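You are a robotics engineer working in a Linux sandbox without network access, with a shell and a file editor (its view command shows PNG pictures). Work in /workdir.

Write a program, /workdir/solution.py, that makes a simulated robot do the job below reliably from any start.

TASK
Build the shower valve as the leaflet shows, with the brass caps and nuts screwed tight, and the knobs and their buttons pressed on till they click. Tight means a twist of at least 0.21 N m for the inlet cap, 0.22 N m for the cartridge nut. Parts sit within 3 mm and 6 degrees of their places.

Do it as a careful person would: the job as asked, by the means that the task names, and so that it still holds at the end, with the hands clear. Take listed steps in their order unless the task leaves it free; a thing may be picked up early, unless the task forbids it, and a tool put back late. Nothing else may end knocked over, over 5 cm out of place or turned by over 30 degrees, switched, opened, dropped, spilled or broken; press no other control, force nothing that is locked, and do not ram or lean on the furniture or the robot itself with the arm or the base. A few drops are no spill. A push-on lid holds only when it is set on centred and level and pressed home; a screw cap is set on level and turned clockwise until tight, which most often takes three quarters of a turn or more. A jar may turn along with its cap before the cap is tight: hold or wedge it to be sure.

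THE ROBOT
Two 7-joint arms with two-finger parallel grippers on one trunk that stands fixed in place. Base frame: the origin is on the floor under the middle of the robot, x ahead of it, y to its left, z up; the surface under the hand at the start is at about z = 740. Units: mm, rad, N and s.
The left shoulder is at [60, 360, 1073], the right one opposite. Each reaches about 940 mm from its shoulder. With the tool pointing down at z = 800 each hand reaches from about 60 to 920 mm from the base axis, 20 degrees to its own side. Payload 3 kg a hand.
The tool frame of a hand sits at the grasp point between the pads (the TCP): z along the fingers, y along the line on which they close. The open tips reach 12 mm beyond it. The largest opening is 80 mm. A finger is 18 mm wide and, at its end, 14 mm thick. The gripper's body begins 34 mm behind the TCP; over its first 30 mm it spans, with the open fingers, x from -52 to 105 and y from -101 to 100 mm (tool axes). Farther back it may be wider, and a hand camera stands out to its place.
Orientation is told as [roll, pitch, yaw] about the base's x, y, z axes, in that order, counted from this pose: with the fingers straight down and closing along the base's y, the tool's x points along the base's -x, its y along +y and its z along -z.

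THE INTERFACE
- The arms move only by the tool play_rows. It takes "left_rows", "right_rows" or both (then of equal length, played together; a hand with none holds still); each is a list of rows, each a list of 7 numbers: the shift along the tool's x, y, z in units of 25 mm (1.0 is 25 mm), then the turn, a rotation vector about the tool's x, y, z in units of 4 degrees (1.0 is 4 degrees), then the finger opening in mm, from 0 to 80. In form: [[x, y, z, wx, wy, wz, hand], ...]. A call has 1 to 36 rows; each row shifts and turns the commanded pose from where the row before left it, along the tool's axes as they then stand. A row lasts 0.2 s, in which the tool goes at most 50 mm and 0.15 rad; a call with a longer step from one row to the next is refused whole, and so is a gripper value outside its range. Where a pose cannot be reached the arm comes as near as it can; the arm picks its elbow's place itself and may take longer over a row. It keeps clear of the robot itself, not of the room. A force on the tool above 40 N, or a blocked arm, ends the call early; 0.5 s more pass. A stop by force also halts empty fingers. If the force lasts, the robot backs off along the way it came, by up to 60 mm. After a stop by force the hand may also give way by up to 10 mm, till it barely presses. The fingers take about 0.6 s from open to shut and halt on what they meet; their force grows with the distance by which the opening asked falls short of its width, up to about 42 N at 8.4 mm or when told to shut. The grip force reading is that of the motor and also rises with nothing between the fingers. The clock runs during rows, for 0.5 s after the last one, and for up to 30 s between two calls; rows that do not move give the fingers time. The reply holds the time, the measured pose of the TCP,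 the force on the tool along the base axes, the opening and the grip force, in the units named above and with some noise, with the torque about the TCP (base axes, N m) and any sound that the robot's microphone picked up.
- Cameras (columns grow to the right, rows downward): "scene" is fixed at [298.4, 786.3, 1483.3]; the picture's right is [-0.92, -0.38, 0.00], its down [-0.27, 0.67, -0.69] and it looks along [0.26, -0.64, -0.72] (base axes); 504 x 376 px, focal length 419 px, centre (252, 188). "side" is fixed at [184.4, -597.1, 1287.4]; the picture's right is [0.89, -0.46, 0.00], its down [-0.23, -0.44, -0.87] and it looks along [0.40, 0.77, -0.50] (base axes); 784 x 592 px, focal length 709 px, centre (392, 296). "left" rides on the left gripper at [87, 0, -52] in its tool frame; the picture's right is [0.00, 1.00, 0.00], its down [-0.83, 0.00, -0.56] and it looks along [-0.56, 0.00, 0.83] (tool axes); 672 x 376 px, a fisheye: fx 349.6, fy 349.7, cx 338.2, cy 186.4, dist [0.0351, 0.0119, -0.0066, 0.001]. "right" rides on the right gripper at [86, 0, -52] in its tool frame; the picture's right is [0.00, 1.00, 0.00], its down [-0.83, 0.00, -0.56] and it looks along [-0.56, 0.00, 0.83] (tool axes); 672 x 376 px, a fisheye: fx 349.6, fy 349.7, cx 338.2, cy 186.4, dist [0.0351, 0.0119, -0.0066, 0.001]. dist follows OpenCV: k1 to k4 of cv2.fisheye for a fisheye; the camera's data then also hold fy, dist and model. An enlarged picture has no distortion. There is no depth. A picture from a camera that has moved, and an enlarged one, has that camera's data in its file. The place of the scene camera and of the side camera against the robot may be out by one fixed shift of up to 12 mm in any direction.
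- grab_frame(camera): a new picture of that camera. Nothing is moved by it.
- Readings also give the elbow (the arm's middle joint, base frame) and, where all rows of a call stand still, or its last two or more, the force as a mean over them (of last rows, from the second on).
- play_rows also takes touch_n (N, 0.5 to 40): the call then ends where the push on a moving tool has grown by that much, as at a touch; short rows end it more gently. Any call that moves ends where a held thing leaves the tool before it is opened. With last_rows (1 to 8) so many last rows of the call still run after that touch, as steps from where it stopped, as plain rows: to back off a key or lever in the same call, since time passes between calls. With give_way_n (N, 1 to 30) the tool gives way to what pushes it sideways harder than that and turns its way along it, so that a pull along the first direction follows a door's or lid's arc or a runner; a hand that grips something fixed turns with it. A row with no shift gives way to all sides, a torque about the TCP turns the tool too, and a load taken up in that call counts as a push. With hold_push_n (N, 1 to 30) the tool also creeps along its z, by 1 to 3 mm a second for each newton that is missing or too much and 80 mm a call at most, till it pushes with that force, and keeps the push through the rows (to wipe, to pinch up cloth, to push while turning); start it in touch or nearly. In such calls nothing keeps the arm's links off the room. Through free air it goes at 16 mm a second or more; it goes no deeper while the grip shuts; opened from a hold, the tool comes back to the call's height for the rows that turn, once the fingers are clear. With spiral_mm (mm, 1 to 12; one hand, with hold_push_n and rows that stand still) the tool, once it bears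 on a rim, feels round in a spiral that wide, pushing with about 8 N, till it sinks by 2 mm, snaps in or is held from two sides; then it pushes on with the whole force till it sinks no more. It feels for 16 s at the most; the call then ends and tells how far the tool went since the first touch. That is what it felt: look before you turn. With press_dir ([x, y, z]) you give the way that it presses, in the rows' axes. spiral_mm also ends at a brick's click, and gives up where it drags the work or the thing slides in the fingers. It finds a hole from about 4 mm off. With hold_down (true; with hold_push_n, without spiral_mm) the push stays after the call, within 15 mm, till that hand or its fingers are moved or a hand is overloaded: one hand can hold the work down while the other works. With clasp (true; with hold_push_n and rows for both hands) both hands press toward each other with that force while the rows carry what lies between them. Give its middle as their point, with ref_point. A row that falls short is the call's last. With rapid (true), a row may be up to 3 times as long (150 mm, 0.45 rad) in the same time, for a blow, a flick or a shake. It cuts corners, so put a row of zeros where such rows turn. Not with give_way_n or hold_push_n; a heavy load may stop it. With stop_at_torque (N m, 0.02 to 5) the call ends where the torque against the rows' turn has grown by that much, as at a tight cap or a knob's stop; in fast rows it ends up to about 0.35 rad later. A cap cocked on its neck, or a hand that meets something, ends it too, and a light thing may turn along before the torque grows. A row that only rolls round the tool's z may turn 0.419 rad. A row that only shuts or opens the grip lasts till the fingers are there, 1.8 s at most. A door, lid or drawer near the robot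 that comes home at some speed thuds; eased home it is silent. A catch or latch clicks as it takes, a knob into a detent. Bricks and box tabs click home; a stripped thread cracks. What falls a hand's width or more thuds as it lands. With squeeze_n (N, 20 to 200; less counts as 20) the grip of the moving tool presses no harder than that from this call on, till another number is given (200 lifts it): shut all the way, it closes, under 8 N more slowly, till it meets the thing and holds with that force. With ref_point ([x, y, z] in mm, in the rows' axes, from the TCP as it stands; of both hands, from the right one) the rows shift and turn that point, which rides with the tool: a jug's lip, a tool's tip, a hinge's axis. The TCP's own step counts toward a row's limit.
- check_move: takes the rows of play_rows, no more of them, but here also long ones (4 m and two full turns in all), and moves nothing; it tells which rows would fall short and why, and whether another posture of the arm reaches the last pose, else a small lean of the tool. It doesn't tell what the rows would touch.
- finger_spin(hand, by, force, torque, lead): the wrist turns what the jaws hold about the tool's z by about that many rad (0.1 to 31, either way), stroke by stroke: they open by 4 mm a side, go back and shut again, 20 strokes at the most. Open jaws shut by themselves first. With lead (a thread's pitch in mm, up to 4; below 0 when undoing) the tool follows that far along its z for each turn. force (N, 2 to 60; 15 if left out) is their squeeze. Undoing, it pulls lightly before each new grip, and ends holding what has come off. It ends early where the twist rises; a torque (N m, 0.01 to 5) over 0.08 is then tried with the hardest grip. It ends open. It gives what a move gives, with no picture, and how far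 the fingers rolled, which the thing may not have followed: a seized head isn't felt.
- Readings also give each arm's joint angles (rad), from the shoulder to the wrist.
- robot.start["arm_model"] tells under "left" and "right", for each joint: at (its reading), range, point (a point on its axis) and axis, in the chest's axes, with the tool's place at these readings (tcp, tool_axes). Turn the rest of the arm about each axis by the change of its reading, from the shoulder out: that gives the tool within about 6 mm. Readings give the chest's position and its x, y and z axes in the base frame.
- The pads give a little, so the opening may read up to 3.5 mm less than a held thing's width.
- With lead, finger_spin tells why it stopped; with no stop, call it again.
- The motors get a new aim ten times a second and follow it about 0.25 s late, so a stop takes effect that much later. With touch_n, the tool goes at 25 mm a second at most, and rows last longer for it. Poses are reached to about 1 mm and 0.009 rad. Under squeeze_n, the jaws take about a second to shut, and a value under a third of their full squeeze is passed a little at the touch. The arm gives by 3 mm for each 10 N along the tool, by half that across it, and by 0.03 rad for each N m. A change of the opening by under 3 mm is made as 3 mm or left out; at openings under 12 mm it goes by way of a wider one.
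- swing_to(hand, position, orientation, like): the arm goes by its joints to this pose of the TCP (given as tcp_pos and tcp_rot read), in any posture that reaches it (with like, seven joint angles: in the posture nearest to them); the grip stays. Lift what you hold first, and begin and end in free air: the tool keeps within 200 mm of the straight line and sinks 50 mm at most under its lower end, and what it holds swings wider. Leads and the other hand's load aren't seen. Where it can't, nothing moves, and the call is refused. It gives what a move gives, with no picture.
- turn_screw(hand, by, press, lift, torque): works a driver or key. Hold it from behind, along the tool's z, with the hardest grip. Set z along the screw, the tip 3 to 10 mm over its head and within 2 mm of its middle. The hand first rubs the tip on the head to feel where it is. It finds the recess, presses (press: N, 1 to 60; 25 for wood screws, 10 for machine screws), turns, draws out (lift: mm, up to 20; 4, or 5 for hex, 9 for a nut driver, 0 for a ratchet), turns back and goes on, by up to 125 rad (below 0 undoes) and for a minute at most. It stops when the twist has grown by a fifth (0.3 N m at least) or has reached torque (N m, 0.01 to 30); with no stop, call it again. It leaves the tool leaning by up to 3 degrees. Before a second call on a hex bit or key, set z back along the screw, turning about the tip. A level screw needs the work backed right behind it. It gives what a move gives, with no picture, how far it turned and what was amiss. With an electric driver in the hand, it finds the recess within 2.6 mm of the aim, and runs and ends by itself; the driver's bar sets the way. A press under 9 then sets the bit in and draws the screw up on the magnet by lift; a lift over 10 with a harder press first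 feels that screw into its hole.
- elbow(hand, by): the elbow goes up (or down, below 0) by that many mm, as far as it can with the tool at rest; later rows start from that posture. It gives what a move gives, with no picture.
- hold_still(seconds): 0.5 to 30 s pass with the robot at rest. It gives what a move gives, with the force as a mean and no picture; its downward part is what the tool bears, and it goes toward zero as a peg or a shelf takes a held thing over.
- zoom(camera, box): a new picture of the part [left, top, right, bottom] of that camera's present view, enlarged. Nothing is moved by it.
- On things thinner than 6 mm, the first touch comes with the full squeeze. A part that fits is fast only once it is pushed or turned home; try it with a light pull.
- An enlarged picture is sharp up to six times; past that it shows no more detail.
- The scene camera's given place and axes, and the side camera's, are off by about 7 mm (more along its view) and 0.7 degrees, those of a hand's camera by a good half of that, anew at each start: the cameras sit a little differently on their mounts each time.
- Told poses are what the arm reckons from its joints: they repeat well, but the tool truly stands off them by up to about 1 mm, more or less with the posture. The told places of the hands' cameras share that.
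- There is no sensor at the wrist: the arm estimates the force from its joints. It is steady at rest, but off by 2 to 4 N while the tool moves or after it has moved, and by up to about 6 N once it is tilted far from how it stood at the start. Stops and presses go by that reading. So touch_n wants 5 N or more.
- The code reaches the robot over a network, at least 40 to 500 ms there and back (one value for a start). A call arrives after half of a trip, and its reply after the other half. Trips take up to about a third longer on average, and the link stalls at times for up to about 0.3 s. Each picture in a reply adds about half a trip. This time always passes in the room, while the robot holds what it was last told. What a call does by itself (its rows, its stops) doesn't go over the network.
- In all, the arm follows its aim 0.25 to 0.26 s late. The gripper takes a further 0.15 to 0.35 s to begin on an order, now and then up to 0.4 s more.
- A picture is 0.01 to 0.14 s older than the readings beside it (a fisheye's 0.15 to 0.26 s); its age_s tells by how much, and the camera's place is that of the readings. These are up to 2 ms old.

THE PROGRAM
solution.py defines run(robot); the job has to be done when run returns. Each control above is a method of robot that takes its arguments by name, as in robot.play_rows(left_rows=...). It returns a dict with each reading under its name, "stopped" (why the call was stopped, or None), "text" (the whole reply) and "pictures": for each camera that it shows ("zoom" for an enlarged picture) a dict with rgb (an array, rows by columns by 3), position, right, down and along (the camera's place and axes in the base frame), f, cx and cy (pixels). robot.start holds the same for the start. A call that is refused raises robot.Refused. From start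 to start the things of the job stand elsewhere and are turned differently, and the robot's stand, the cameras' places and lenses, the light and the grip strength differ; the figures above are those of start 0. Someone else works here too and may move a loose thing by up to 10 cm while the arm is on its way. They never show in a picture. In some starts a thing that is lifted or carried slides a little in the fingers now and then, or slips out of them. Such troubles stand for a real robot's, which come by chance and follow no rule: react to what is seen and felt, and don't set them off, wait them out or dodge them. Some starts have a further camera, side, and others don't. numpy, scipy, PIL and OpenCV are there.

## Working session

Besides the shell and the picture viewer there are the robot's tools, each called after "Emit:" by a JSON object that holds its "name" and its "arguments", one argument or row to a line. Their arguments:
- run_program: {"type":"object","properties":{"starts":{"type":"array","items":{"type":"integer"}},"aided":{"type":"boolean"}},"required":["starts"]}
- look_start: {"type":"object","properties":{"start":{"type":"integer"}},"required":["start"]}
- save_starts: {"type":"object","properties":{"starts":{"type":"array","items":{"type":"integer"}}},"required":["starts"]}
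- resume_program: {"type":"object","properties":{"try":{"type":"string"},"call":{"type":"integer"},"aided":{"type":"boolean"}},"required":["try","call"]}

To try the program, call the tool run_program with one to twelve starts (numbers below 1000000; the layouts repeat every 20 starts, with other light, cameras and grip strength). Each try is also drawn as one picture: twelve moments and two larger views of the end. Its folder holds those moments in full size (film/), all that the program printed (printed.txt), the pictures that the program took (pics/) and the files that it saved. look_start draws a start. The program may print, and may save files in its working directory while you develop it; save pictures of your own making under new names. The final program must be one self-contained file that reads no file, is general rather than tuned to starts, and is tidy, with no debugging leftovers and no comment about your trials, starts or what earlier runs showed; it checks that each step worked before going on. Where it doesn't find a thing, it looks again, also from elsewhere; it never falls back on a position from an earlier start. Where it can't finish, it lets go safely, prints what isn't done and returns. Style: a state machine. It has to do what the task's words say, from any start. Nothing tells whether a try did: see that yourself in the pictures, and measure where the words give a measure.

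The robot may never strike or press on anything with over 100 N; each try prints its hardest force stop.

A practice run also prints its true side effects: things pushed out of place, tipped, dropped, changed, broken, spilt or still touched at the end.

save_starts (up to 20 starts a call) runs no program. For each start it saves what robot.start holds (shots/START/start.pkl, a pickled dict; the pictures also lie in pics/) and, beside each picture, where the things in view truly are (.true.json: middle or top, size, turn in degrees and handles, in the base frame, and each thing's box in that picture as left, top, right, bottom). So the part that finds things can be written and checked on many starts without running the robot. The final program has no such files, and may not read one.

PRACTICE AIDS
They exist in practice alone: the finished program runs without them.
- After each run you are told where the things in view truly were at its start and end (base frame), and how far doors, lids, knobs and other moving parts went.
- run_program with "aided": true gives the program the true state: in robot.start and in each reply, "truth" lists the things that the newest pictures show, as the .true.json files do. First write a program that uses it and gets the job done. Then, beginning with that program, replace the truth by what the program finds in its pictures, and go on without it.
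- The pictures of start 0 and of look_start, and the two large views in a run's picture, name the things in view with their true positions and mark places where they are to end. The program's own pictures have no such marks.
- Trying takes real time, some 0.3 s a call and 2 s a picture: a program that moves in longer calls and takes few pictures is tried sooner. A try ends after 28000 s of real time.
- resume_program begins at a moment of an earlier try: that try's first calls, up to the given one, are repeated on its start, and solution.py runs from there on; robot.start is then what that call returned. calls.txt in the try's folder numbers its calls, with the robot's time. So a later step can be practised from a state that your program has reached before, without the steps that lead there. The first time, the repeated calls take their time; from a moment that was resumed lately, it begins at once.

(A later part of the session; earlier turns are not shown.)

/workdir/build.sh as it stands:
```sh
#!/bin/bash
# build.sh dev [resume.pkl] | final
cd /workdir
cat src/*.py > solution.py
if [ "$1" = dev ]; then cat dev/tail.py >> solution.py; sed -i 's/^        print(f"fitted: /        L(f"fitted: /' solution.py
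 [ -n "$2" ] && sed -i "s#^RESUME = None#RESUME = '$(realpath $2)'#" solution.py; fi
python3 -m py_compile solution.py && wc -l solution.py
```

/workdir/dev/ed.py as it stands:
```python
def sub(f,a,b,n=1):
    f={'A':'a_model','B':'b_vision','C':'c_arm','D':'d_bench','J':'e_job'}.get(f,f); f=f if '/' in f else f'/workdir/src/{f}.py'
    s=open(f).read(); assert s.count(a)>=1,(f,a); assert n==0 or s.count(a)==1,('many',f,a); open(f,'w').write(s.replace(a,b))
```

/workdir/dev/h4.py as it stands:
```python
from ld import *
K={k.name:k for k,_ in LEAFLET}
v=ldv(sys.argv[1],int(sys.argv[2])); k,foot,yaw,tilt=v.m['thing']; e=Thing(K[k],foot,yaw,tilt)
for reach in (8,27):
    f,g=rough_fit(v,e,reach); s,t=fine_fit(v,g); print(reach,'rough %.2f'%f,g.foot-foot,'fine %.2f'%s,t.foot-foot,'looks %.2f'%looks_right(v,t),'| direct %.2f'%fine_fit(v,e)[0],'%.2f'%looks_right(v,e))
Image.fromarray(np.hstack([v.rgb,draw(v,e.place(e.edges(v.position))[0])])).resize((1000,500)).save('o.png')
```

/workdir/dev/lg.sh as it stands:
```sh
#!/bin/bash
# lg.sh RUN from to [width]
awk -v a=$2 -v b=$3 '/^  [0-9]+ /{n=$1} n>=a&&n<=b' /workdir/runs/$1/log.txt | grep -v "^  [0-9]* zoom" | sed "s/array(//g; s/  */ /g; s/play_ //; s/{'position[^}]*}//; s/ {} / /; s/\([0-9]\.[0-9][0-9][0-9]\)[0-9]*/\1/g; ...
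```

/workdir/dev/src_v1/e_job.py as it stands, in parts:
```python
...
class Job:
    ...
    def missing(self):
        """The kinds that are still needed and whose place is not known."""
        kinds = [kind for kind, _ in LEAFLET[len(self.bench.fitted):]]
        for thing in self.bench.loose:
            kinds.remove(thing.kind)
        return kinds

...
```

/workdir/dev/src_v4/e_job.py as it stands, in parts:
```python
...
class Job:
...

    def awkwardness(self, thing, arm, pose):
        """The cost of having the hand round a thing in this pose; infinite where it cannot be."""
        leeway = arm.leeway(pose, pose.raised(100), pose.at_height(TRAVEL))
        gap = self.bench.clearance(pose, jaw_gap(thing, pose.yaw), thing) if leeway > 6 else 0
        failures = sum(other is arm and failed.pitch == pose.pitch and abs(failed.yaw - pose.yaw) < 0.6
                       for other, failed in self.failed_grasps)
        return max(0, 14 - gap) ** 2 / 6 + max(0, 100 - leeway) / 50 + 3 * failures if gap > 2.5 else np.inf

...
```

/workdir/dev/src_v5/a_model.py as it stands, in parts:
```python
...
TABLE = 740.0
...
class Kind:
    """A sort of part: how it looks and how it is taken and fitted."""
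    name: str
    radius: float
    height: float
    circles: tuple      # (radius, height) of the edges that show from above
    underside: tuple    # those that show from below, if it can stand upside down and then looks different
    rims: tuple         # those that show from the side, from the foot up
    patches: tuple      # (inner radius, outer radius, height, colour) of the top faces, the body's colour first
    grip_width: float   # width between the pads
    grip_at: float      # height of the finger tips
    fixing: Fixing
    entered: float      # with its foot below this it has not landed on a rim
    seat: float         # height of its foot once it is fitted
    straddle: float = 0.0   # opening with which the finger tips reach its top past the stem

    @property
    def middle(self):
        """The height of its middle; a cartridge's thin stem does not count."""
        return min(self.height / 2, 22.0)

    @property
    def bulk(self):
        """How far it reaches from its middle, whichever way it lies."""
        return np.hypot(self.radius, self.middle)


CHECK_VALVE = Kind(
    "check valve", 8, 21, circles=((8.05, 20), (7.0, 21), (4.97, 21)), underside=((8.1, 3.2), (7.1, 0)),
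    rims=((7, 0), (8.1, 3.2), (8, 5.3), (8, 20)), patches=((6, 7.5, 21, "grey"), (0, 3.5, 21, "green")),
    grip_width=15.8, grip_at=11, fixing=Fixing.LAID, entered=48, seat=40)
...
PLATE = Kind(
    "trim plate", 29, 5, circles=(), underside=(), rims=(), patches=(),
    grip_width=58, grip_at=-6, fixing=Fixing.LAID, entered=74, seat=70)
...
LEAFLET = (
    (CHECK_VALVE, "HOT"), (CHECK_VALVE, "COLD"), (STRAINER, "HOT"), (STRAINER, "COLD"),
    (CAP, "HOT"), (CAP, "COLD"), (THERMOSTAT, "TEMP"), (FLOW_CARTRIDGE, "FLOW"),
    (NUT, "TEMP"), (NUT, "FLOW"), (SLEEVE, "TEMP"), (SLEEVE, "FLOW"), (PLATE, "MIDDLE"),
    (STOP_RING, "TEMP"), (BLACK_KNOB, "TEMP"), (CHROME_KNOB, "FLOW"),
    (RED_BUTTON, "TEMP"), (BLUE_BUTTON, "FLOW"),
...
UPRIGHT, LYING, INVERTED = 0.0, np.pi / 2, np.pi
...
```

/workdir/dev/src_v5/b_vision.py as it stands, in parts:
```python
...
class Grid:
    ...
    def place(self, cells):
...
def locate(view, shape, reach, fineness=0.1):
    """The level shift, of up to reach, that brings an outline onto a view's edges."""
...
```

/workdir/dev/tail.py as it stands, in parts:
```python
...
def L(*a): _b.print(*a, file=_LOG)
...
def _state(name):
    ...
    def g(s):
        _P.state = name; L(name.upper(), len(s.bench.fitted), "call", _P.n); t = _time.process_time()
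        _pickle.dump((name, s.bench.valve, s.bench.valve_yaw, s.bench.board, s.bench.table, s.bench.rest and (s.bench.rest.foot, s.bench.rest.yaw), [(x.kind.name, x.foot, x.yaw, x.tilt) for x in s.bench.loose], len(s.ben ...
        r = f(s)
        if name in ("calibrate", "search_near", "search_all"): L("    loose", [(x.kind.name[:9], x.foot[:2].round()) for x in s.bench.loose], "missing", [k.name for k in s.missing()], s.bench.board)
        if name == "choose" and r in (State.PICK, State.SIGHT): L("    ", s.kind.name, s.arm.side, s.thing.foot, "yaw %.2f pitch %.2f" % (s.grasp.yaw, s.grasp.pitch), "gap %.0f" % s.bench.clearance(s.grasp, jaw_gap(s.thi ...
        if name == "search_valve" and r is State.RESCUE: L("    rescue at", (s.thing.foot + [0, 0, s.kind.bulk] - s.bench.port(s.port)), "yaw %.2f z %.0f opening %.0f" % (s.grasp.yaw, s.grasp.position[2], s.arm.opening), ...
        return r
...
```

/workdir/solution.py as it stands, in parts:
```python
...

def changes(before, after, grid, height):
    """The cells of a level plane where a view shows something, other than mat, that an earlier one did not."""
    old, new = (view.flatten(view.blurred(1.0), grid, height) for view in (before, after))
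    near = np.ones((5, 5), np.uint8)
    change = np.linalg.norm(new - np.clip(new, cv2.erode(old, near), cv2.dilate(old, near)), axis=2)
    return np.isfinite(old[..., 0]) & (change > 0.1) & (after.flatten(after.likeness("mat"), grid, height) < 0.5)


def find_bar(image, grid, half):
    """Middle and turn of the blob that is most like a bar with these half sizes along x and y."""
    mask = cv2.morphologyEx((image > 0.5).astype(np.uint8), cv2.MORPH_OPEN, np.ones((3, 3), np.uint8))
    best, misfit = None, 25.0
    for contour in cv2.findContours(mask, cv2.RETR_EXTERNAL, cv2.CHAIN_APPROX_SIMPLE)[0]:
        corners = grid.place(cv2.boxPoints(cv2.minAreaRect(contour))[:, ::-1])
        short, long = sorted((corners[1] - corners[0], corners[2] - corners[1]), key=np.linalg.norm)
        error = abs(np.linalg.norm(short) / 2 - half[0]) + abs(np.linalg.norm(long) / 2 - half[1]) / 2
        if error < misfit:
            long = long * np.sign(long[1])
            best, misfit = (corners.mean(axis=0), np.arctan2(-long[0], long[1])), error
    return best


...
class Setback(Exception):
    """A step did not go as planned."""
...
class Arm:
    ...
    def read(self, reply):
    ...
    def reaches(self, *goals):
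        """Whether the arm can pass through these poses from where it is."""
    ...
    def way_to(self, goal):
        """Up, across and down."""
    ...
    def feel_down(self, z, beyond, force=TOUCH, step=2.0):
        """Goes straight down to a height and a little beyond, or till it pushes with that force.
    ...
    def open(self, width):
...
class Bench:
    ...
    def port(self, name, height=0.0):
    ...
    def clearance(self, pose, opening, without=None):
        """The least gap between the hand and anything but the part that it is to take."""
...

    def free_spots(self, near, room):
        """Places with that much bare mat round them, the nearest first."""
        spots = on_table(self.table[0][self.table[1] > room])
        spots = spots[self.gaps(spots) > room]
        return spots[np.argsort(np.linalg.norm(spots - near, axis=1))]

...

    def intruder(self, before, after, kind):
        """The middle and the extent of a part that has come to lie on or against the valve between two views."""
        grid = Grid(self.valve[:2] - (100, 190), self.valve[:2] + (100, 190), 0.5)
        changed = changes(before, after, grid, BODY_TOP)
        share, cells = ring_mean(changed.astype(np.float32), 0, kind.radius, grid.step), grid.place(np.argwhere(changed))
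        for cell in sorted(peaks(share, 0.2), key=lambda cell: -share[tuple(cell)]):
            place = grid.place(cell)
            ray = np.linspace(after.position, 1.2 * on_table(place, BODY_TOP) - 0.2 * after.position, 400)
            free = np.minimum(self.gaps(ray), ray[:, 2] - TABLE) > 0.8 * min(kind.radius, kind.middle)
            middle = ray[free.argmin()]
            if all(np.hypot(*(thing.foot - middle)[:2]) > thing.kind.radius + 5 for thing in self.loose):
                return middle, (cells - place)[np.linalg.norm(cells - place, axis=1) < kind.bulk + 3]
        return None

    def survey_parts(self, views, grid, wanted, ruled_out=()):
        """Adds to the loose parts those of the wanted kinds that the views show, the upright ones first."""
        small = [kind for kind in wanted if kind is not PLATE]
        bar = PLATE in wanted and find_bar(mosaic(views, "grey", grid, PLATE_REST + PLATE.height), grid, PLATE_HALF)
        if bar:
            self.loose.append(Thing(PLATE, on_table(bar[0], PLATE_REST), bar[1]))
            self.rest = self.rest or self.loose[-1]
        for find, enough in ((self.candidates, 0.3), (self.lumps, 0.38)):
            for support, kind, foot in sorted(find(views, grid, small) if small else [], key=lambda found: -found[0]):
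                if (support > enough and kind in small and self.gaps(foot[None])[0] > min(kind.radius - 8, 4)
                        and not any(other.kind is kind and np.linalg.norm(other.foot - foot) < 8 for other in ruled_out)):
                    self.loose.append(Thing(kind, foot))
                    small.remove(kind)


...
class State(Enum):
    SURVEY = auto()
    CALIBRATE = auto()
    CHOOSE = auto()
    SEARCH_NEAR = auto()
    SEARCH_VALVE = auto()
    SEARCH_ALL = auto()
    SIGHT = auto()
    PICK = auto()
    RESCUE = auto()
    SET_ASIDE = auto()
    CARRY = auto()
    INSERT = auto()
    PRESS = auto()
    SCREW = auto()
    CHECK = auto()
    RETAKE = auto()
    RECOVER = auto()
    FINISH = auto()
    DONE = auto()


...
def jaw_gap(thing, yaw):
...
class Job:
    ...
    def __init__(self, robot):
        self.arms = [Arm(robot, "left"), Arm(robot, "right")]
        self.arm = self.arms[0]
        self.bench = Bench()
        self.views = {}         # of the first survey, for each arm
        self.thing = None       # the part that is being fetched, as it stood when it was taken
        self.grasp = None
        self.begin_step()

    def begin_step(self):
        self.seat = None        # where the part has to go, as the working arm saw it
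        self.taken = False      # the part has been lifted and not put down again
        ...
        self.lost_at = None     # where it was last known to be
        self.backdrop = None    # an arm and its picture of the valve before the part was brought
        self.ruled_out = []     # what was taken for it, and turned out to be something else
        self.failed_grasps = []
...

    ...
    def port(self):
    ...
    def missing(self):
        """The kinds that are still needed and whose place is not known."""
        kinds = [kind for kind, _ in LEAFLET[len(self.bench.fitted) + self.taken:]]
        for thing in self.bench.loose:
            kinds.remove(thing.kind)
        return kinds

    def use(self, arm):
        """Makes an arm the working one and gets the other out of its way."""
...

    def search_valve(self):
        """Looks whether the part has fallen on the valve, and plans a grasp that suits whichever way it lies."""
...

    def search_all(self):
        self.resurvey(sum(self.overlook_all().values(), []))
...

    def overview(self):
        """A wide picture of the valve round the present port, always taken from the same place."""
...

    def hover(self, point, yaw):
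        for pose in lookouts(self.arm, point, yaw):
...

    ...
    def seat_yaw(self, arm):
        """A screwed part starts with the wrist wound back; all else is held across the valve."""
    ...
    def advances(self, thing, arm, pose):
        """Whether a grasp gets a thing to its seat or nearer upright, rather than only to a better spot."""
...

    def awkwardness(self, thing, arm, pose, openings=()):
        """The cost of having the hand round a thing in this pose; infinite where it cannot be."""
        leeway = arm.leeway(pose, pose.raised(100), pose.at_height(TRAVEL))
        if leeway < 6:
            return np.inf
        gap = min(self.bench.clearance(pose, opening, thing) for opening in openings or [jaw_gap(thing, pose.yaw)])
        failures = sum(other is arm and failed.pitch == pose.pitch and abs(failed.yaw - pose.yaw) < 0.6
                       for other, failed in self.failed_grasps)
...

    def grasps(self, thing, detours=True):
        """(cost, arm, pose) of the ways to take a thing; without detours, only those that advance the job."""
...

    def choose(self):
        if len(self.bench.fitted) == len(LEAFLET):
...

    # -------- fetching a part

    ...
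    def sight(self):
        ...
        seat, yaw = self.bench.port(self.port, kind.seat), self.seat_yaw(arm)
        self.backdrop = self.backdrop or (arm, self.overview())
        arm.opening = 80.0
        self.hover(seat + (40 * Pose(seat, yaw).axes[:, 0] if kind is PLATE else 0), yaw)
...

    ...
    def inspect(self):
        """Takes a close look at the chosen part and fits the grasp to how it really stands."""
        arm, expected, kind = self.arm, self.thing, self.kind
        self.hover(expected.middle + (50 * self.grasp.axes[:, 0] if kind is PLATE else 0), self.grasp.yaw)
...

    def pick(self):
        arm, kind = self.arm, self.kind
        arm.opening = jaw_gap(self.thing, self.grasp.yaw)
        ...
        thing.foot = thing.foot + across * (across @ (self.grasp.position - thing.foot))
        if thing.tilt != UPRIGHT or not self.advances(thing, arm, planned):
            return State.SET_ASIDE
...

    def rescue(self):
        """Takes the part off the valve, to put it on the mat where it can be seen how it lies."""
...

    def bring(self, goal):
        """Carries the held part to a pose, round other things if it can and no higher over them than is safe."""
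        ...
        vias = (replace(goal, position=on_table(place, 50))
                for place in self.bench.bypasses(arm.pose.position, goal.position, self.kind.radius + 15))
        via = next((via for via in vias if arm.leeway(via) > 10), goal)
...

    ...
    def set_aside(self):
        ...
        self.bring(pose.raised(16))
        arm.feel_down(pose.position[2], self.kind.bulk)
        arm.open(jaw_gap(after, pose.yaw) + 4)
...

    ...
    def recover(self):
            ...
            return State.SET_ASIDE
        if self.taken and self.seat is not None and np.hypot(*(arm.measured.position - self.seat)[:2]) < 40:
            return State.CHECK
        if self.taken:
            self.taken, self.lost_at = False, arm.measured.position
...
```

```bash
cd /workdir/dev && cat > e1.py <<'E'
from ed import sub
import re
def cut(f,a,b):
    p=f'/workdir/src/{f}.py'; s=open(p).read(); i=s.index(a); j=s.index(b,i); open(p,'w').write(s[:i]+s[j:])
cut('b_vision','def changes(','def find_bar(')
cut('d_bench','    def intruder(','    def survey_parts(')
cut('e_job','    def search_valve(','    def search_all(')
cut('e_job','    def overview(','    def hover(')
cut('e_job','    def rescue(','    def bring(')
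cut('a_model','''
    @property
    def bulk(''','''

CHECK_VALVE =''')
sub('J','    SEARCH_VALVE = auto()\n','')
sub('J','    RESCUE = auto()\n','')
sub('J','        self.backdrop = None    # an arm and its picture of the valve before the part was brought\n','')
sub('J','        self.backdrop = self.backdrop or (arm, self.overview())\n','')
sub('J','def awkwardness(self, thing, arm, pose, openings=()):','def awkwardness(self, thing, arm, pose):')
sub('J','''        if leeway < 6:
            return np.inf
        gap = min(self.bench.clearance(pose, opening, thing) for opening in openings or [jaw_gap(thing, pose.yaw)])
''','''        gap = self.bench.clearance(pose, jaw_gap(thing, pose.yaw), thing) if leeway > 6 else 0
''')
sub('J','arm.feel_down(pose.position[2], self.kind.bulk)','arm.feel_down(pose.position[2], 10)')
sub('J','''        kinds = [kind for kind, _ in LEAFLET[len(self.bench.fitted) + self.taken:]]
        for thing in self.bench.loose:
''','''        kinds = [kind for kind, _ in LEAFLET[len(self.bench.fitted):]]
        for thing in self.bench.loose + [self.thing] * self.taken:
''')
cut('e_job','    def choose(self):','    # -------- fetching a part')
sub('J','    # -------- fetching a part','''    def goes_to_seat(self):
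        """Whether the chosen grasp is the one with which the present part is fitted."""
        thing = self.thing
        return thing.kind is self.kind and thing.tilt == UPRIGHT and self.advances(thing, self.arm, self.grasp)

    def plan_grasp(self, things, near):
        """Settles on an arm, one of the things and a grasp, the nearer to a point the better; False if there is none."""
        options = [(cost + 0.2 * abs(pose.yaw - self.seat_yaw(arm)) + 0.3 * (arm is not self.arm)
                    + np.linalg.norm(thing.foot - near) / 150 + np.linalg.norm(arm.shoulder - near) / 200, arm, thing, pose)
                   for thing in things for cost, arm, pose in self.grasps(thing)]
        for _, arm, thing, pose in sorted(options, key=lambda option: option[0])[:30]:
            self.use(arm)
            if arm.reaches(*arm.way_to(pose)):
                self.thing, self.grasp = thing, pose
                return True
        return False

    def choose(self):
        """Goes for the next part, or first for a neighbour that is in the hand's way."""
        bench = self.bench
        if len(bench.fitted) == len(LEAFLET):
            return State.FINISH
        if self.missing() and self.lost_at is not None:
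            return State.SEARCH_NEAR
        if self.kind in self.missing():
            return State.SEARCH_ALL
        things = [thing for thing in bench.loose if thing.kind is self.kind]
        if self.plan_grasp(things, bench.port(self.port)):
            return State.SIGHT if self.goes_to_seat() and self.seat is None else State.PICK
        if any(self.plan_grasp([other], other.foot) for thing in things for other in bench.neighbours(thing)):
            return State.PICK
        bench.loose = [thing for thing in bench.loose if thing not in things]
        raise Setback(f"no hand can get at the {self.kind.name}")

    # -------- fetching a part''')
sub('D','    def free_spots(','''    def neighbours(self, thing):
        """The small parts that stand within a hand's breadth of a thing, the nearest first."""
        def gap(other):
            return np.linalg.norm(other.foot - thing.foot) - other.kind.radius - thing.kind.radius

        return sorted((other for other in self.loose if other is not thing and other.kind is not PLATE and gap(other) < 40),
                      key=gap)

    def free_spots(''')
sub('J','arm, expected, kind = self.arm, self.thing, self.kind','arm, expected, kind = self.arm, self.thing, self.thing.kind')
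sub('J','''    def pick(self):
        arm, kind = self.arm, self.kind''','''    def pick(self):
        arm, kind = self.arm, self.thing.kind''')
sub('J','if thing.tilt != UPRIGHT or not self.advances(thing, arm, planned):','if not self.goes_to_seat():')
sub('J','goal.position, self.kind.radius + 15))','goal.position, self.thing.kind.radius + 15))')
sub('J','''        arm = self.arm
        if self.kind is PLATE and self.thing.foot[2] < TABLE + 20:
            yield self.grasp, self.thing
        for spot in self.bench.free_spots(arm.pose.position, 135 if self.kind is PLATE else self.kind.radius + 45):''','''        arm, kind = self.arm, self.thing.kind
        if kind is PLATE and self.thing.foot[2] < TABLE + 20:
            yield self.grasp, self.thing
        for spot in self.bench.free_spots(arm.pose.position, 135 if kind is PLATE else kind.radius + 45):''')
sub('J','''        if self.taken and self.seat is not None and np.hypot(*(arm.measured.position - self.seat)[:2]) < 40:
            return State.CHECK
''','''        if self.taken and self.thing.kind is self.kind and self.seat is not None:
            if np.hypot(*(arm.measured.position - self.seat)[:2]) < 40:
                return State.CHECK
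''')
E
python3 e1.py && cd .. && python3 - <<'E'
import re
s=open('/workdir/dev/tail.py').read()
s=re.sub(r'        if name == "search_valve".*\n','',s)
s=s.replace('L("    ", s.kind.name, s.arm.side','L("    ", s.thing.kind.name, s.arm.side')
open('/workdir/dev/tail.py','w').write(s)
E
./build.sh final; grep -n "bulk\|backdrop" solution.py; sed -n 28,52p src/a_model.py; python3 dev/h4.py 044_start52 578 2>&1 | tail -20
```

```text
1548 solution.py
    """A sort of part: how it looks and how it is taken and fitted."""
    name: str
    radius: float
    height: float
    circles: tuple      # (radius, height) of the edges that show from above
    underside: tuple    # those that show from below, if it can stand upside down and then looks different
    rims: tuple         # those that show from the side, from the foot up
    patches: tuple      # (inner radius, outer radius, height, colour) of the top faces, the body's colour first
    grip_width: float   # width between the pads
    grip_at: float      # height of the finger tips
    fixing: Fixing
    entered: float      # with its foot below this it has not landed on a rim
    seat: float         # height of its foot once it is fitted
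    straddle: float = 0.0   # opening with which the finger tips reach its top past the stem

    @property
    def middle(self):
        """The height of its middle; a cartridge's thin stem does not count."""
        return min(self.height / 2, 22.0)


CHECK_VALVE = Kind(
    "check valve", 8, 21, circles=((8.05, 20), (7.0, 21), (4.97, 21)), underside=((8.1, 3.2), (7.1, 0)),
    rims=((7, 0), (8.1, 3.2), (8, 5.3), (8, 20)), patches=((6, 7.5, 21, "grey"), (0, 3.5, 21, "green")),
    grip_width=15.8, grip_at=11, fixing=Fixing.LAID, entered=48, seat=40)
8 rough 0.56 [ 1.9 -6.2  0. ] fine 0.44 [ 0.92 -7.52  0.  ] looks 1.00 | direct 0.00 0.00
27 rough 0.56 [ 1.8 -6.3  0. ] fine 0.42 [ 0.91 -7.49  0.  ] looks 1.00 | direct 0.00 0.00
```

```bash
cd /workdir && cat dev/h4.py; dev/lg.sh 044_start52 555 600 190 | grep -v "^ [0-9]* [lr] \|swing" | head -30
```

```text
from ld import *
K={k.name:k for k,_ in LEAFLET}
v=ldv(sys.argv[1],int(sys.argv[2])); k,foot,yaw,tilt=v.m['thing']; e=Thing(K[k],foot,yaw,tilt)
for reach in (8,27):
    f,g=rough_fit(v,e,reach); s,t=fine_fit(v,g); print(reach,'rough %.2f'%f,g.foot-foot,'fine %.2f'%s,t.foot-foot,'looks %.2f'%looks_right(v,t),'| direct %.2f'%fine_fit(v,e)[0],'%.2f'%looks_right(v,e))
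Image.fromarray(np.hstack([v.rgb,draw(v,e.place(e.edges(v.position))[0])])).resize((1000,500)).save('o.png')
 recognise flow cartridge ([ 345.25,-131.91,740. ]),np.float64(-3.08),1.6) truth-found ([-10.25,-1.09,0.6 ]),84,30.0,[737.0,772.0])
PRINT PICK: the flow cartridge has to be taken in another way
RECOVER 7 call 557
CHOOSE 7 call 558
 flow cartridge left [ 345.25 -131.91 740. ] yaw -3.08 pitch 0.90 gap 36 cpu 0.1
PICK 7 call 560
 recognise flow cartridge ([ 345.33,-132.12,740. ]),np.float64(-3.05),1.6) truth-found ([-10.33,-0.88,0.6 ]),84,30.0,[737.0,772.0])
SET_ASIDE 7 call 566
CHOOSE 7 call 573
 flow cartridge left [ 330. -188. 740.] yaw -1.49 pitch 0.00 gap 31 cpu 0.4
SIGHT 7 call 574
 match [-0.02 -0.67 0. ] 0.867
PICK 7 call 576
 recognise flow cartridge None truth-found ([ 1.,-9.,10.]),0,102.0,[740.0,804.0])
PRINT PICK: the flow cartridge is not where it was
RECOVER 7 call 578
CHOOSE 7 call 579
SEARCH_NEAR 7 call 579
 loose [(trim plat,[615.,99.])),(cartridge,[ 566.,-486.])),(red knob ,[ 475.,-525.])),(blue knob,[449.,385.])),(black kno,[373.,266.])),(cartridge,[479.,108.])),(chrome sl,[368.,147.])),(sto
CHOOSE 7 call 594
 flow cartridge left [ 330.8 -197. 740. ] yaw -2.09 pitch 0.00 gap 34 cpu 0.5
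SIGHT 7 call 597
 match [0.2 0.32 0. ] 0.928
PICK 7 call 600
```

View /workdir/dev/o.png

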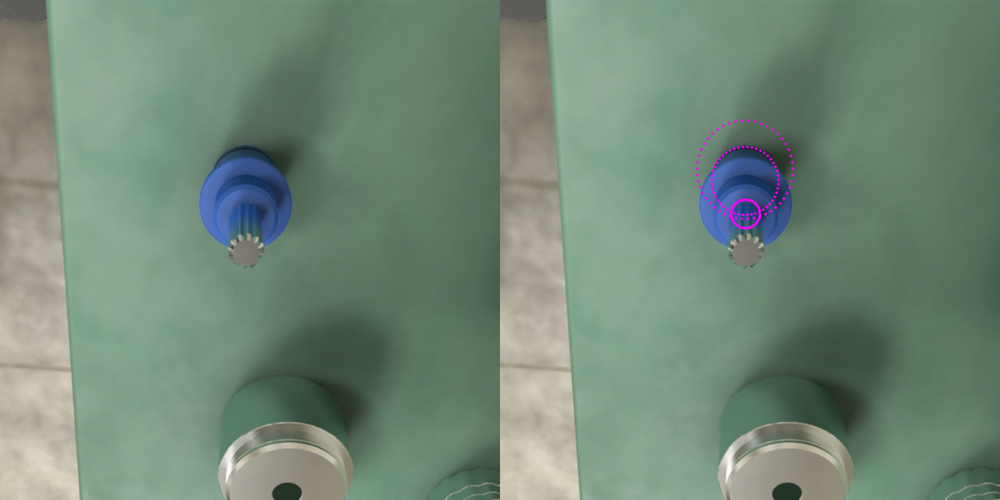

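```bash
cd /workdir && mv o.png dev/o.png
```

```text
(no output)
```

View /workdir/dev/o.png

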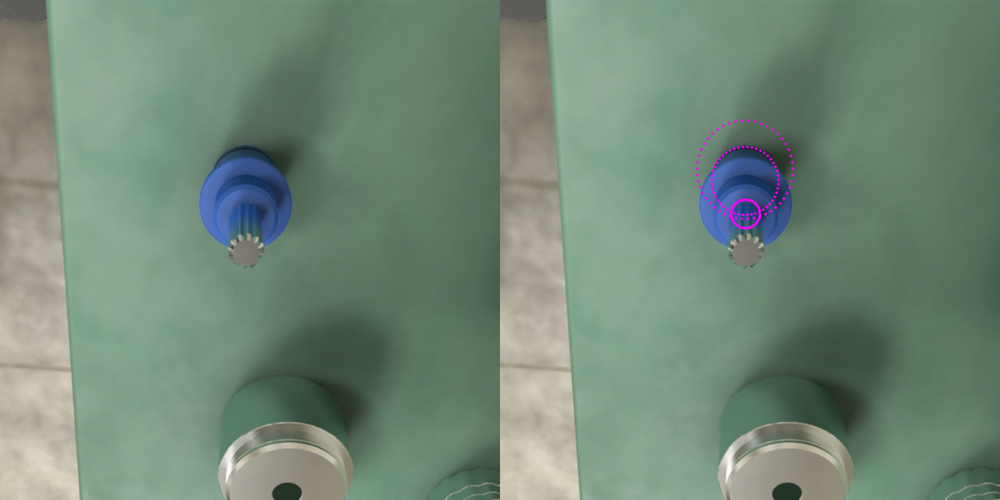

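```bash
cd /workdir/dev && cat h5.py; python3 -c "
from ed import sub
sub('B','locate(view, guess.place(shape), 2), lambda','locate(view, guess.place(shape), 3.5), lambda')"; python3 h4.py 044_start52 578; time python3 h5.py 044_start52 042_start48 042_start49 043_start52 2>&1 | tail
```

```text
from ld import *
K={k.name:k for k,_ in LEAFLET}; R=[]
for run in sys.argv[1:]:
    M=metas(run)
    for (n0,m0),(n,m) in zip(M,M[1:]):
        if m['state']!='pick' or m['tcp'][2]<850: continue
        v=ldv(run,n,m); k,foot,yaw,tilt=m['thing']; e=Thing(K[k],foot,yaw,tilt); t0=time.time(); t=recognise(v,e); dt=time.time()-t0
        T=[x for x in m['truth'] if x['name']==k and np.hypot(*(np.array(x['centre'])-foot)[:2])<25]
        if t is None or t.tilt!=tilt: print('BAD',run,n,k,t and t.tilt,T and T[0]['centre']); continue
        R.append((fine_fit(v,t)[0],np.hypot(*(np.array(T[0]['centre'])-t.foot)[:2]) if T else 0,dt,k,run,n))
print(len(R),'lowest share',[(round(float(r[0]),2),r[3][:9]) for r in sorted(R)[:8]]); print('largest error',[(round(float(r[1]),1),r[3][:9]) for r in sorted(R,key=lambda r:-r[1])[:6]],'max time %.1f'%max(r[2] for r in R))
8 rough 0.56 [ 1.9 -6.2  0. ] fine 0.88 [ 0.97 -9.6   0.  ] looks 1.00 | direct 0.00 0.00
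27 rough 0.56 [ 1.8 -6.3  0. ] fine 0.88 [ 0.97 -9.6   0.  ] looks 1.00 | direct 0.00 0.00
BAD 044_start52 409 inlet cap 1.5707963267948966 [668.0, -252.0, 756.0]
BAD 044_start52 557 flow cartridge 1.5707963267948966 [335.0, -133.0, 754.0]
BAD 042_start49 246 gauze strainer 3.141592653589793 [560.0, -240.0, 747.0]
BAD 042_start49 617 chrome sleeve 1.5707963267948966 [719.0, -7.0, 765.0]
64 lowest share [(0.54, 'flow cart'), (0.64, 'chrome sl'), (0.7, 'trim plat'), (0.73, 'trim plat'), (0.75, 'inlet cap'), (0.8, 'inlet cap'), (0.81, 'check val'), (0.81, 'check val')]
largest error [(10.3, 'flow cart'), (1.6, 'gauze str'), (1.1, 'flow cart'), (1.0, 'inlet cap'), (1.0, 'check val'), (1.0, 'inlet cap')] max time 3.0
real	0m40.604s
user	0m41.087s
sys	0m0.686s
```

```bash
cd /workdir && ./build.sh dev && df -h /workdir | tail -1 && du -sh runs
```

```text
1631 solution.py
/dev/vda        252G  3.9G   78G   5% /
2.4G	runs
```

Emit:
{"name": "run_program", "arguments": {
  "starts": [54,55,56,57,58,59]
}}

```text
start 54: the program ran to its end; ended at 1568 s after 883 calls; force stops 0; side effects: none; picture: runs/045_start54/film.png
truly, at the start (base frame, mm): check valve middle [491.0, 230.0, 750.0], turned 42.0 degrees; gauze strainer middle [430.0, 214.0, 747.0], turned -38.0 degrees; check valve middle [654.0, -59.0, 750.0], turned -66.0 degrees; gauze strainer middle [528.0, -310.0, 747.0], turned 145.0 degrees; thermostat cartridge middle [450.0, -289.0, 772.0], turned -152.0 degrees; chrome sleeve middle [636.0, 301.0, 760.0], turned 18.0 degrees; flow cartridge middle [427.0, 346.0, 772.0], turned -165.0 degrees; chrome sleeve middle [545.0, -212.0, 760.0], turned -73.0 degrees; trim plate middle [715.0, 200.0, 754.0], turned -90.0 degrees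; stop ring middle [614.0, -408.0, 745.0], turned 92.0 degrees; inlet cap middle [510.0, 171.0, 753.0], turned -8.0 degrees; inlet cap middle [451.0, -148.0, 753.0], turned 164.0 degrees; cartridge nut middle [625.0, 228.0, 748.0], turned 104.0 degrees; black knob middle [550.0, 342.0, 753.0], turned 168.0 degrees; red knob button middle [724.0, 30.0, 748.0], turned 152.0 degrees; cartridge nut middle [525.0, -371.0, 748.0], turned 158.0 degrees
truly, at the end (base frame, mm): check valve middle [580.0, 98.0, 790.0], turned 37.0 degrees; gauze strainer middle [581.0, 98.0, 799.0], turned -17.0 degrees; check valve middle [580.0, -98.0, 790.0], turned 28.0 degrees; gauze strainer middle [580.0, -98.0, 799.0], turned 139.0 degrees; thermostat cartridge middle [581.0, 36.0, 804.0], turned -146.0 degrees; chrome sleeve middle [636.0, 301.0, 760.0], turned 18.0 degrees; flow cartridge middle [550.0, -6.0, 794.0], turned -150.0 degrees; chrome sleeve middle [551.0, -214.0, 760.0], turned -72.0 degrees; trim plate middle [715.0, 200.0, 754.0], turned -90.0 degrees; stop ring middle [614.0, -408.0, 745.0], turned 92.0 degrees; inlet cap middle [580.0, 98.0, 796.0], turned 60.0 degrees; inlet cap middle [580.0, -98.0, 796.0], turned 179.0 degrees; cartridge nut middle [625.0, 228.0, 748.0], turned 104.0 degrees; black knob middle [550.0, 342.0, 753.0], turned 168.0 degrees; red knob button middle [724.0, 30.0, 748.0], turned 152.0 degrees; cartridge nut middle [525.0, -371.0, 748.0], turned 158.0 degrees
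[149] fitted: check valve on HOT
[171] fitted: check valve on COLD
[180] PICK: the fingers did not find the gauze strainer
[216] fitted: gauze strainer on HOT
[238] fitted: gauze strainer on COLD
[299] fitted: inlet cap on HOT
[312] CARRY: the inlet cap has slid in the fingers
[314] SET_ASIDE: the right arm was stopped: stopped in row 7 (right hand): the held thing left the tool; the commanded pose is now the measured one
[334] PICK: the inlet cap has to be taken in another way
[422] fitted: inlet cap on COLD
[447] fitted: thermostat cartridge on TEMP
[477] CHECK: the flow cartridge is not on its seat
fitted 7 calls 883 clock 1567.4

start 55: the program ran to its end; ended at 1215 s after 802 calls; force stops 0; side effects: none; picture: runs/045_start55/film.png
truly, at the start (base frame, mm): check valve middle [600.0, 304.0, 750.0], turned -136.0 degrees; gauze strainer middle [512.0, 116.0, 747.0], turned -46.0 degrees; check valve middle [624.0, -325.0, 750.0], turned 130.0 degrees; gauze strainer middle [492.0, 43.0, 747.0], turned -85.0 degrees; thermostat cartridge middle [567.0, -119.0, 772.0], turned -75.0 degrees; chrome sleeve middle [529.0, 425.0, 760.0], turned -52.0 degrees; flow cartridge middle [416.0, 396.0, 772.0], turned 4.0 degrees; chrome sleeve middle [778.0, -41.0, 760.0], turned -34.0 degrees; trim plate middle [715.0, 300.0, 754.0], turned -90.0 degrees; stop ring middle [484.0, -46.0, 745.0], turned -64.0 degrees; inlet cap middle [496.0, 316.0, 753.0], turned 14.0 degrees; inlet cap middle [509.0, -169.0, 753.0], turned 74.0 degrees; cartridge nut middle [410.0, 328.0, 748.0], turned -106.0 degrees; black knob middle [468.0, 195.0, 753.0], turned 157.0 degrees; red knob button middle [617.0, -87.0, 748.0], turned 99.0 degrees; cartridge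 nut middle [442.0, 82.0, 748.0], turned 90.0 degrees
truly, at the end (base frame, mm): check valve middle [580.0, 198.0, 790.0], turned -136.0 degrees; gauze strainer middle [581.0, 2.0, 799.0], turned 42.0 degrees; check valve middle [580.0, 2.0, 790.0], turned 131.0 degrees; gauze strainer middle [580.0, 198.0, 799.0], turned -175.0 degrees; thermostat cartridge middle [581.0, 136.0, 804.0], turned -85.0 degrees; chrome sleeve middle [529.0, 425.0, 760.0], turned -52.0 degrees; flow cartridge middle [580.0, 63.0, 804.0], turned 10.0 degrees; chrome sleeve middle [778.0, -41.0, 760.0], turned -34.0 degrees; trim plate middle [715.0, 300.0, 754.0], turned -90.0 degrees; stop ring middle [484.0, -46.0, 745.0], turned -64.0 degrees; inlet cap middle [580.0, 198.0, 796.0], turned 12.0 degrees; inlet cap middle [580.0, 2.0, 796.0], turned 106.0 degrees; cartridge nut middle [410.0, 328.0, 748.0], turned -106.0 degrees; black knob middle [453.0, 213.0, 753.0], turned 128.0 degrees; red knob button middle [617.0, -87.0, 748.0], turned 99.0 degrees; cartridge nut middle [139.0, 152.0, 54.0], turned -42.0 degrees
[143] fitted: check valve on HOT
[165] fitted: check valve on COLD
[186] fitted: gauze strainer on HOT
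[207] fitted: gauze strainer on COLD
[266] fitted: inlet cap on HOT
[324] fitted: inlet cap on COLD
[349] fitted: thermostat cartridge on TEMP
[374] fitted: flow cartridge on FLOW
[385] CARRY: the left arm was stopped: stopped in row 15 (left hand): the held thing left the tool; the commanded pose is now the measured one
[396] PICK: the cartridge nut is not where it was
fitted 8 calls 802 clock 1215.2

start 56: the program ran to its end; ended at 1382 s after 764 calls; force stops 0; side effects: none; picture: runs/045_start56/film.png
truly, at the start (base frame, mm): check valve middle [491.0, 334.0, 750.0], turned 22.0 degrees; gauze strainer middle [440.0, 365.0, 747.0], turned -52.0 degrees; check valve middle [538.0, 50.0, 750.0], turned -30.0 degrees; gauze strainer middle [748.0, 117.0, 747.0], turned 83.0 degrees; thermostat cartridge middle [811.0, -204.0, 772.0], turned 64.0 degrees; chrome sleeve middle [662.0, 455.0, 760.0], turned 106.0 degrees; flow cartridge middle [806.0, 28.0, 772.0], turned 160.0 degrees; chrome sleeve middle [523.0, -41.0, 760.0], turned 43.0 degrees; trim plate middle [765.0, 300.0, 754.0], turned -90.0 degrees; stop ring middle [805.0, 111.0, 745.0], turned -38.0 degrees; inlet cap middle [601.0, 389.0, 753.0], turned 91.0 degrees; inlet cap middle [485.0, -119.0, 753.0], turned -121.0 degrees; cartridge nut middle [470.0, 274.0, 748.0], turned 114.0 degrees; black knob middle [527.0, 422.0, 753.0], turned -50.0 degrees; red knob button middle [629.0, -84.0, 748.0], turned 128.0 degrees; cartridge nut middle [686.0, -81.0, 748.0], turned 176.0 degrees
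truly, at the end (base frame, mm): check valve middle [630.0, 198.0, 790.0], turned 22.0 degrees; gauze strainer middle [630.0, 2.0, 799.0], turned -53.0 degrees; check valve middle [630.0, 2.0, 790.0], turned -105.0 degrees; gauze strainer middle [630.0, 198.0, 799.0], turned -175.0 degrees; thermostat cartridge middle [630.0, 136.0, 804.0], turned 75.0 degrees; chrome sleeve middle [630.0, 64.0, 800.0], turned 106.0 degrees; flow cartridge middle [630.0, 64.0, 804.0], turned 103.0 degrees; chrome sleeve middle [630.0, 136.0, 800.0], turned 58.0 degrees; trim plate middle [630.0, 100.0, 813.0], turned -90.0 degrees; stop ring middle [630.0, 136.0, 825.0], turned -55.0 degrees; inlet cap middle [630.0, 198.0, 796.0], turned 103.0 degrees; inlet cap middle [630.0, 2.0, 796.0], turned -90.0 degrees; cartridge nut middle [630.0, 136.0, 794.0], turned 115.0 degrees; black knob middle [630.0, 136.0, 834.0], turned -50.0 degrees; red knob button middle [630.0, 136.0, 848.0], turned 115.0 degrees; cartridge nut middle [630.0, 64.0, 794.0], turned -110.0 degrees
[149] fitted: check valve on HOT
[168] fitted: check valve on COLD
[188] fitted: gauze strainer on HOT
[208] fitted: gauze strainer on COLD
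[267] fitted: inlet cap on HOT
[325] fitted: inlet cap on COLD
[367] fitted: thermostat cartridge on TEMP
[407] fitted: flow cartridge on FLOW
[480] fitted: cartridge nut on TEMP
[552] fitted: cartridge nut on FLOW
[574] fitted: chrome sleeve on TEMP
[593] fitted: chrome sleeve on FLOW
[612] fitted: trim plate on MIDDLE
[645] fitted: stop ring on TEMP
[669] fitted: black knob on TEMP
[693] fitted: chrome knob on FLOW
[735] fitted: red knob button on TEMP
[762] fitted: blue knob button on FLOW
fitted 18 calls 764 clock 1382.4

start 57: the program ran to its end; ended at 1605 s after 810 calls; force stops 1, the hardest at 40 N; side effects: none; picture: runs/045_start57/film.png
truly, at the start (base frame, mm): check valve middle [340.0, 258.0, 750.0], turned -96.0 degrees; gauze strainer middle [384.0, 178.0, 747.0], turned 125.0 degrees; check valve middle [650.0, -144.0, 750.0], turned -169.0 degrees; gauze strainer middle [326.0, -202.0, 747.0], turned 156.0 degrees; thermostat cartridge middle [493.0, -262.0, 772.0], turned -115.0 degrees; chrome sleeve middle [400.0, 239.0, 760.0], turned -171.0 degrees; flow cartridge middle [437.0, 396.0, 772.0], turned 129.0 degrees; chrome sleeve middle [467.0, -184.0, 760.0], turned -108.0 degrees; trim plate middle [615.0, 250.0, 754.0], turned -90.0 degrees; stop ring middle [335.0, -44.0, 745.0], turned 169.0 degrees; inlet cap middle [504.0, 496.0, 753.0], turned -34.0 degrees; inlet cap middle [420.0, -294.0, 753.0], turned 85.0 degrees; cartridge nut middle [540.0, 306.0, 748.0], turned -73.0 degrees; black knob middle [483.0, 238.0, 753.0], turned -3.0 degrees; red knob button middle [546.0, -185.0, 748.0], turned 117.0 degrees; cartridge nut middle [360.0, 38.0, 748.0], turned 60.0 degrees
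truly, at the end (base frame, mm): check valve middle [481.0, 147.0, 790.0], turned -124.0 degrees; gauze strainer middle [481.0, 147.0, 799.0], turned 93.0 degrees; check valve middle [480.0, -48.0, 790.0], turned -125.0 degrees; gauze strainer middle [481.0, -48.0, 799.0], turned 147.0 degrees; thermostat cartridge middle [480.0, 86.0, 804.0], turned -76.0 degrees; chrome sleeve middle [480.0, 14.0, 800.0], turned -171.0 degrees; flow cartridge middle [480.0, 14.0, 804.0], turned 136.0 degrees; chrome sleeve middle [480.0, 86.0, 800.0], turned -108.0 degrees; trim plate middle [480.0, 50.0, 813.0], turned -90.0 degrees; stop ring middle [480.0, 85.0, 825.0], turned 169.0 degrees; inlet cap middle [480.0, 148.0, 796.0], turned -51.0 degrees; inlet cap middle [480.0, -48.0, 796.0], turned 146.0 degrees; cartridge nut middle [480.0, 14.0, 794.0], turned -30.0 degrees; black knob middle [480.0, 86.0, 834.0], turned -3.0 degrees; red knob button middle [480.0, 86.0, 848.0], turned 117.0 degrees; cartridge nut middle [480.0, 86.0, 794.0], turned 97.0 degrees
[146] fitted: check valve on HOT
[167] fitted: check valve on COLD
[180] CARRY: the left arm was stopped: stopped in row 15 (left hand): the held thing left the tool; the commanded pose is now the measured one
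[211] fitted: gauze strainer on HOT
[233] PICK: the fingers did not find the gauze strainer
[271] fitted: gauze strainer on COLD
[330] fitted: inlet cap on HOT
[402] fitted: inlet cap on COLD
[412] CARRY: the right arm was stopped: stopped in row 24 (right hand): the held thing left the tool; the commanded pose is now the measured one
[453] fitted: thermostat cartridge on TEMP
[479] fitted: flow cartridge on FLOW
[560] fitted: cartridge nut on TEMP
[623] fitted: cartridge nut on FLOW
[642] fitted: chrome sleeve on TEMP
[664] fitted: chrome sleeve on FLOW
[686] fitted: trim plate on MIDDLE
[706] fitted: stop ring on TEMP
[730] fitted: black knob on TEMP
[754] fitted: chrome knob on FLOW
[781] fitted: red knob button on TEMP
[808] fitted: blue knob button on FLOW
fitted 18 calls 810 clock 1604.7

start 58: the program ran to its end; ended at 1773 s after 874 calls; force stops 0; side effects: none; picture: runs/045_start58/film.png
truly, at the start (base frame, mm): check valve middle [491.0, 118.0, 750.0], turned -140.0 degrees; gauze strainer middle [621.0, 387.0, 747.0], turned 21.0 degrees; check valve middle [620.0, -223.0, 750.0], turned 93.0 degrees; gauze strainer middle [669.0, -292.0, 747.0], turned 22.0 degrees; thermostat cartridge middle [523.0, -70.0, 772.0], turned -151.0 degrees; chrome sleeve middle [573.0, 176.0, 760.0], turned 6.0 degrees; flow cartridge middle [525.0, 70.0, 772.0], turned 80.0 degrees; chrome sleeve middle [790.0, -206.0, 760.0], turned 114.0 degrees; trim plate middle [765.0, 150.0, 754.0], turned -90.0 degrees; stop ring middle [671.0, -230.0, 745.0], turned 128.0 degrees; inlet cap middle [840.0, 146.0, 753.0], turned -114.0 degrees; inlet cap middle [804.0, -107.0, 753.0], turned -84.0 degrees; cartridge nut middle [518.0, 7.0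, 748.0], turned -92.0 degrees; black knob middle [567.0, 306.0, 753.0], turned -99.0 degrees; red knob button middle [581.0, -327.0, 748.0], turned 92.0 degrees; cartridge nut middle [785.0, -34.0, 748.0], turned -133.0 degrees
truly, at the end (base frame, mm): check valve middle [630.0, -148.0, 790.0], turned 132.0 degrees; gauze strainer middle [630.0, -148.0, 799.0], turned 34.0 degrees; check valve middle [630.0, 48.0, 790.0], turned 60.0 degrees; gauze strainer middle [631.0, 48.0, 799.0], turned 24.0 degrees; thermostat cartridge middle [630.0, -14.0, 804.0], turned -146.0 degrees; chrome sleeve middle [630.0, -14.0, 800.0], turned 4.0 degrees; flow cartridge middle [631.0, -86.0, 804.0], turned 50.0 degrees; chrome sleeve middle [631.0, -86.0, 800.0], turned 174.0 degrees; trim plate middle [631.0, -50.0, 813.0], turned -90.0 degrees; stop ring middle [630.0, -14.0, 825.0], turned 141.0 degrees; inlet cap middle [630.0, -148.0, 796.0], turned -108.0 degrees; inlet cap middle [630.0, 48.0, 796.0], turned -4.0 degrees; cartridge nut middle [630.0, -14.0, 794.0], turned -71.0 degrees; black knob middle [630.0, -14.0, 834.0], turned 6.0 degrees; red knob button middle [630.0, -14.0, 848.0], turned 94.0 degrees; cartridge nut middle [630.0, -86.0, 794.0], turned -111.0 degrees
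[153] fitted: check valve on HOT
[165] CARRY: the check valve has slid in the fingers
[194] fitted: check valve on COLD
[213] fitted: gauze strainer on HOT
[248] fitted: gauze strainer on COLD
[349] fitted: inlet cap on HOT
[373] CARRY: the left arm was stopped: stopped in row 5 (left hand): the held thing left the tool; the commanded pose is now the measured one
[443] fitted: inlet cap on COLD
[468] fitted: thermostat cartridge on TEMP
[496] fitted: flow cartridge on FLOW
[557] fitted: cartridge nut on TEMP
[642] fitted: cartridge nut on FLOW
[664] fitted: chrome sleeve on TEMP
[686] fitted: chrome sleeve on FLOW
[708] fitted: trim plate on MIDDLE
[743] fitted: stop ring on TEMP
[757] CARRY: the black knob has slid in the fingers
[791] fitted: black knob on TEMP
[818] fitted: chrome knob on FLOW
[845] fitted: red knob button on TEMP
[872] fitted: blue knob button on FLOW
fitted 18 calls 874 clock 1772.9

start 59: the program ran to its end; ended at 1389 s after 882 calls; force stops 0; side effects: none; picture: runs/045_start59/film.png
truly, at the start (base frame, mm): check valve middle [507.0, 288.0, 750.0], turned -28.0 degrees; gauze strainer middle [366.0, -109.0, 747.0], turned 28.0 degrees; check valve middle [482.0, -366.0, 750.0], turned 44.0 degrees; gauze strainer middle [392.0, -350.0, 747.0], turned -80.0 degrees; thermostat cartridge middle [362.0, -167.0, 772.0], turned 162.0 degrees; chrome sleeve middle [428.0, 148.0, 760.0], turned 136.0 degrees; flow cartridge middle [392.0, 226.0, 772.0], turned -161.0 degrees; chrome sleeve middle [556.0, -392.0, 760.0], turned 29.0 degrees; trim plate middle [665.0, 150.0, 754.0], turned -90.0 degrees; stop ring middle [592.0, -193.0, 745.0], turned -107.0 degrees; inlet cap middle [419.0, 310.0, 753.0],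 turned -51.0 degrees; inlet cap middle [587.0, -257.0, 753.0], turned -58.0 degrees; cartridge nut middle [400.0, -28.0, 748.0], turned 161.0 degrees; black knob middle [671.0, -185.0, 753.0], turned 87.0 degrees; red knob button middle [666.0, -106.0, 748.0], turned 40.0 degrees; cartridge nut middle [420.0, -251.0, 748.0], turned -18.0 degrees
truly, at the end (base frame, mm): check valve middle [530.0, 47.0, 790.0], turned -31.0 degrees; gauze strainer middle [531.0, -148.0, 799.0], turned 59.0 degrees; check valve middle [531.0, -148.0, 790.0], turned 30.0 degrees; gauze strainer middle [531.0, 48.0, 799.0], turned -78.0 degrees; thermostat cartridge middle [530.0, -14.0, 804.0], turned 168.0 degrees; chrome sleeve middle [531.0, -86.0, 800.0], turned 156.0 degrees; flow cartridge middle [530.0, -86.0, 804.0], turned -165.0 degrees; chrome sleeve middle [531.0, -14.0, 800.0], turned -2.0 degrees; trim plate middle [531.0, -50.0, 813.0], turned -90.0 degrees; stop ring middle [531.0, -14.0, 825.0], turned -113.0 degrees; inlet cap middle [530.0, -148.0, 796.0], turned -40.0 degrees; inlet cap middle [530.0, 48.0, 796.0], turned 8.0 degrees; cartridge nut middle [530.0, -14.0, 794.0], turned 176.0 degrees; black knob middle [530.0, -14.0, 834.0], turned 57.0 degrees; red knob button middle [530.0, -14.0, 848.0], turned -20.0 degrees; cartridge nut middle [530.0, -86.0, 794.0], turned 13.0 degrees
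[150] fitted: check valve on HOT
[178] fitted: check valve on COLD
[197] fitted: gauze strainer on HOT
[208] CARRY: the gauze strainer has slid in the fingers
[235] fitted: gauze strainer on COLD
[311] fitted: inlet cap on HOT
[382] fitted: inlet cap on COLD
[412] fitted: thermostat cartridge on TEMP
[440] fitted: flow cartridge on FLOW
[516] fitted: cartridge nut on TEMP
[586] fitted: cartridge nut on FLOW
[597] CARRY: the chrome sleeve has slid in the fingers
[609] PICK: the chrome sleeve has to be taken in another way
[628] fitted: chrome sleeve on TEMP
[628] CHOOSE: no hand can get at the chrome sleeve
[727] fitted: chrome sleeve on FLOW
[749] fitted: trim plate on MIDDLE
[782] fitted: stop ring on TEMP
[808] fitted: black knob on TEMP
[832] fitted: chrome knob on FLOW
[856] fitted: red knob button on TEMP
[880] fitted: blue knob button on FLOW
fitted 18 calls 882 clock 1389.4
```

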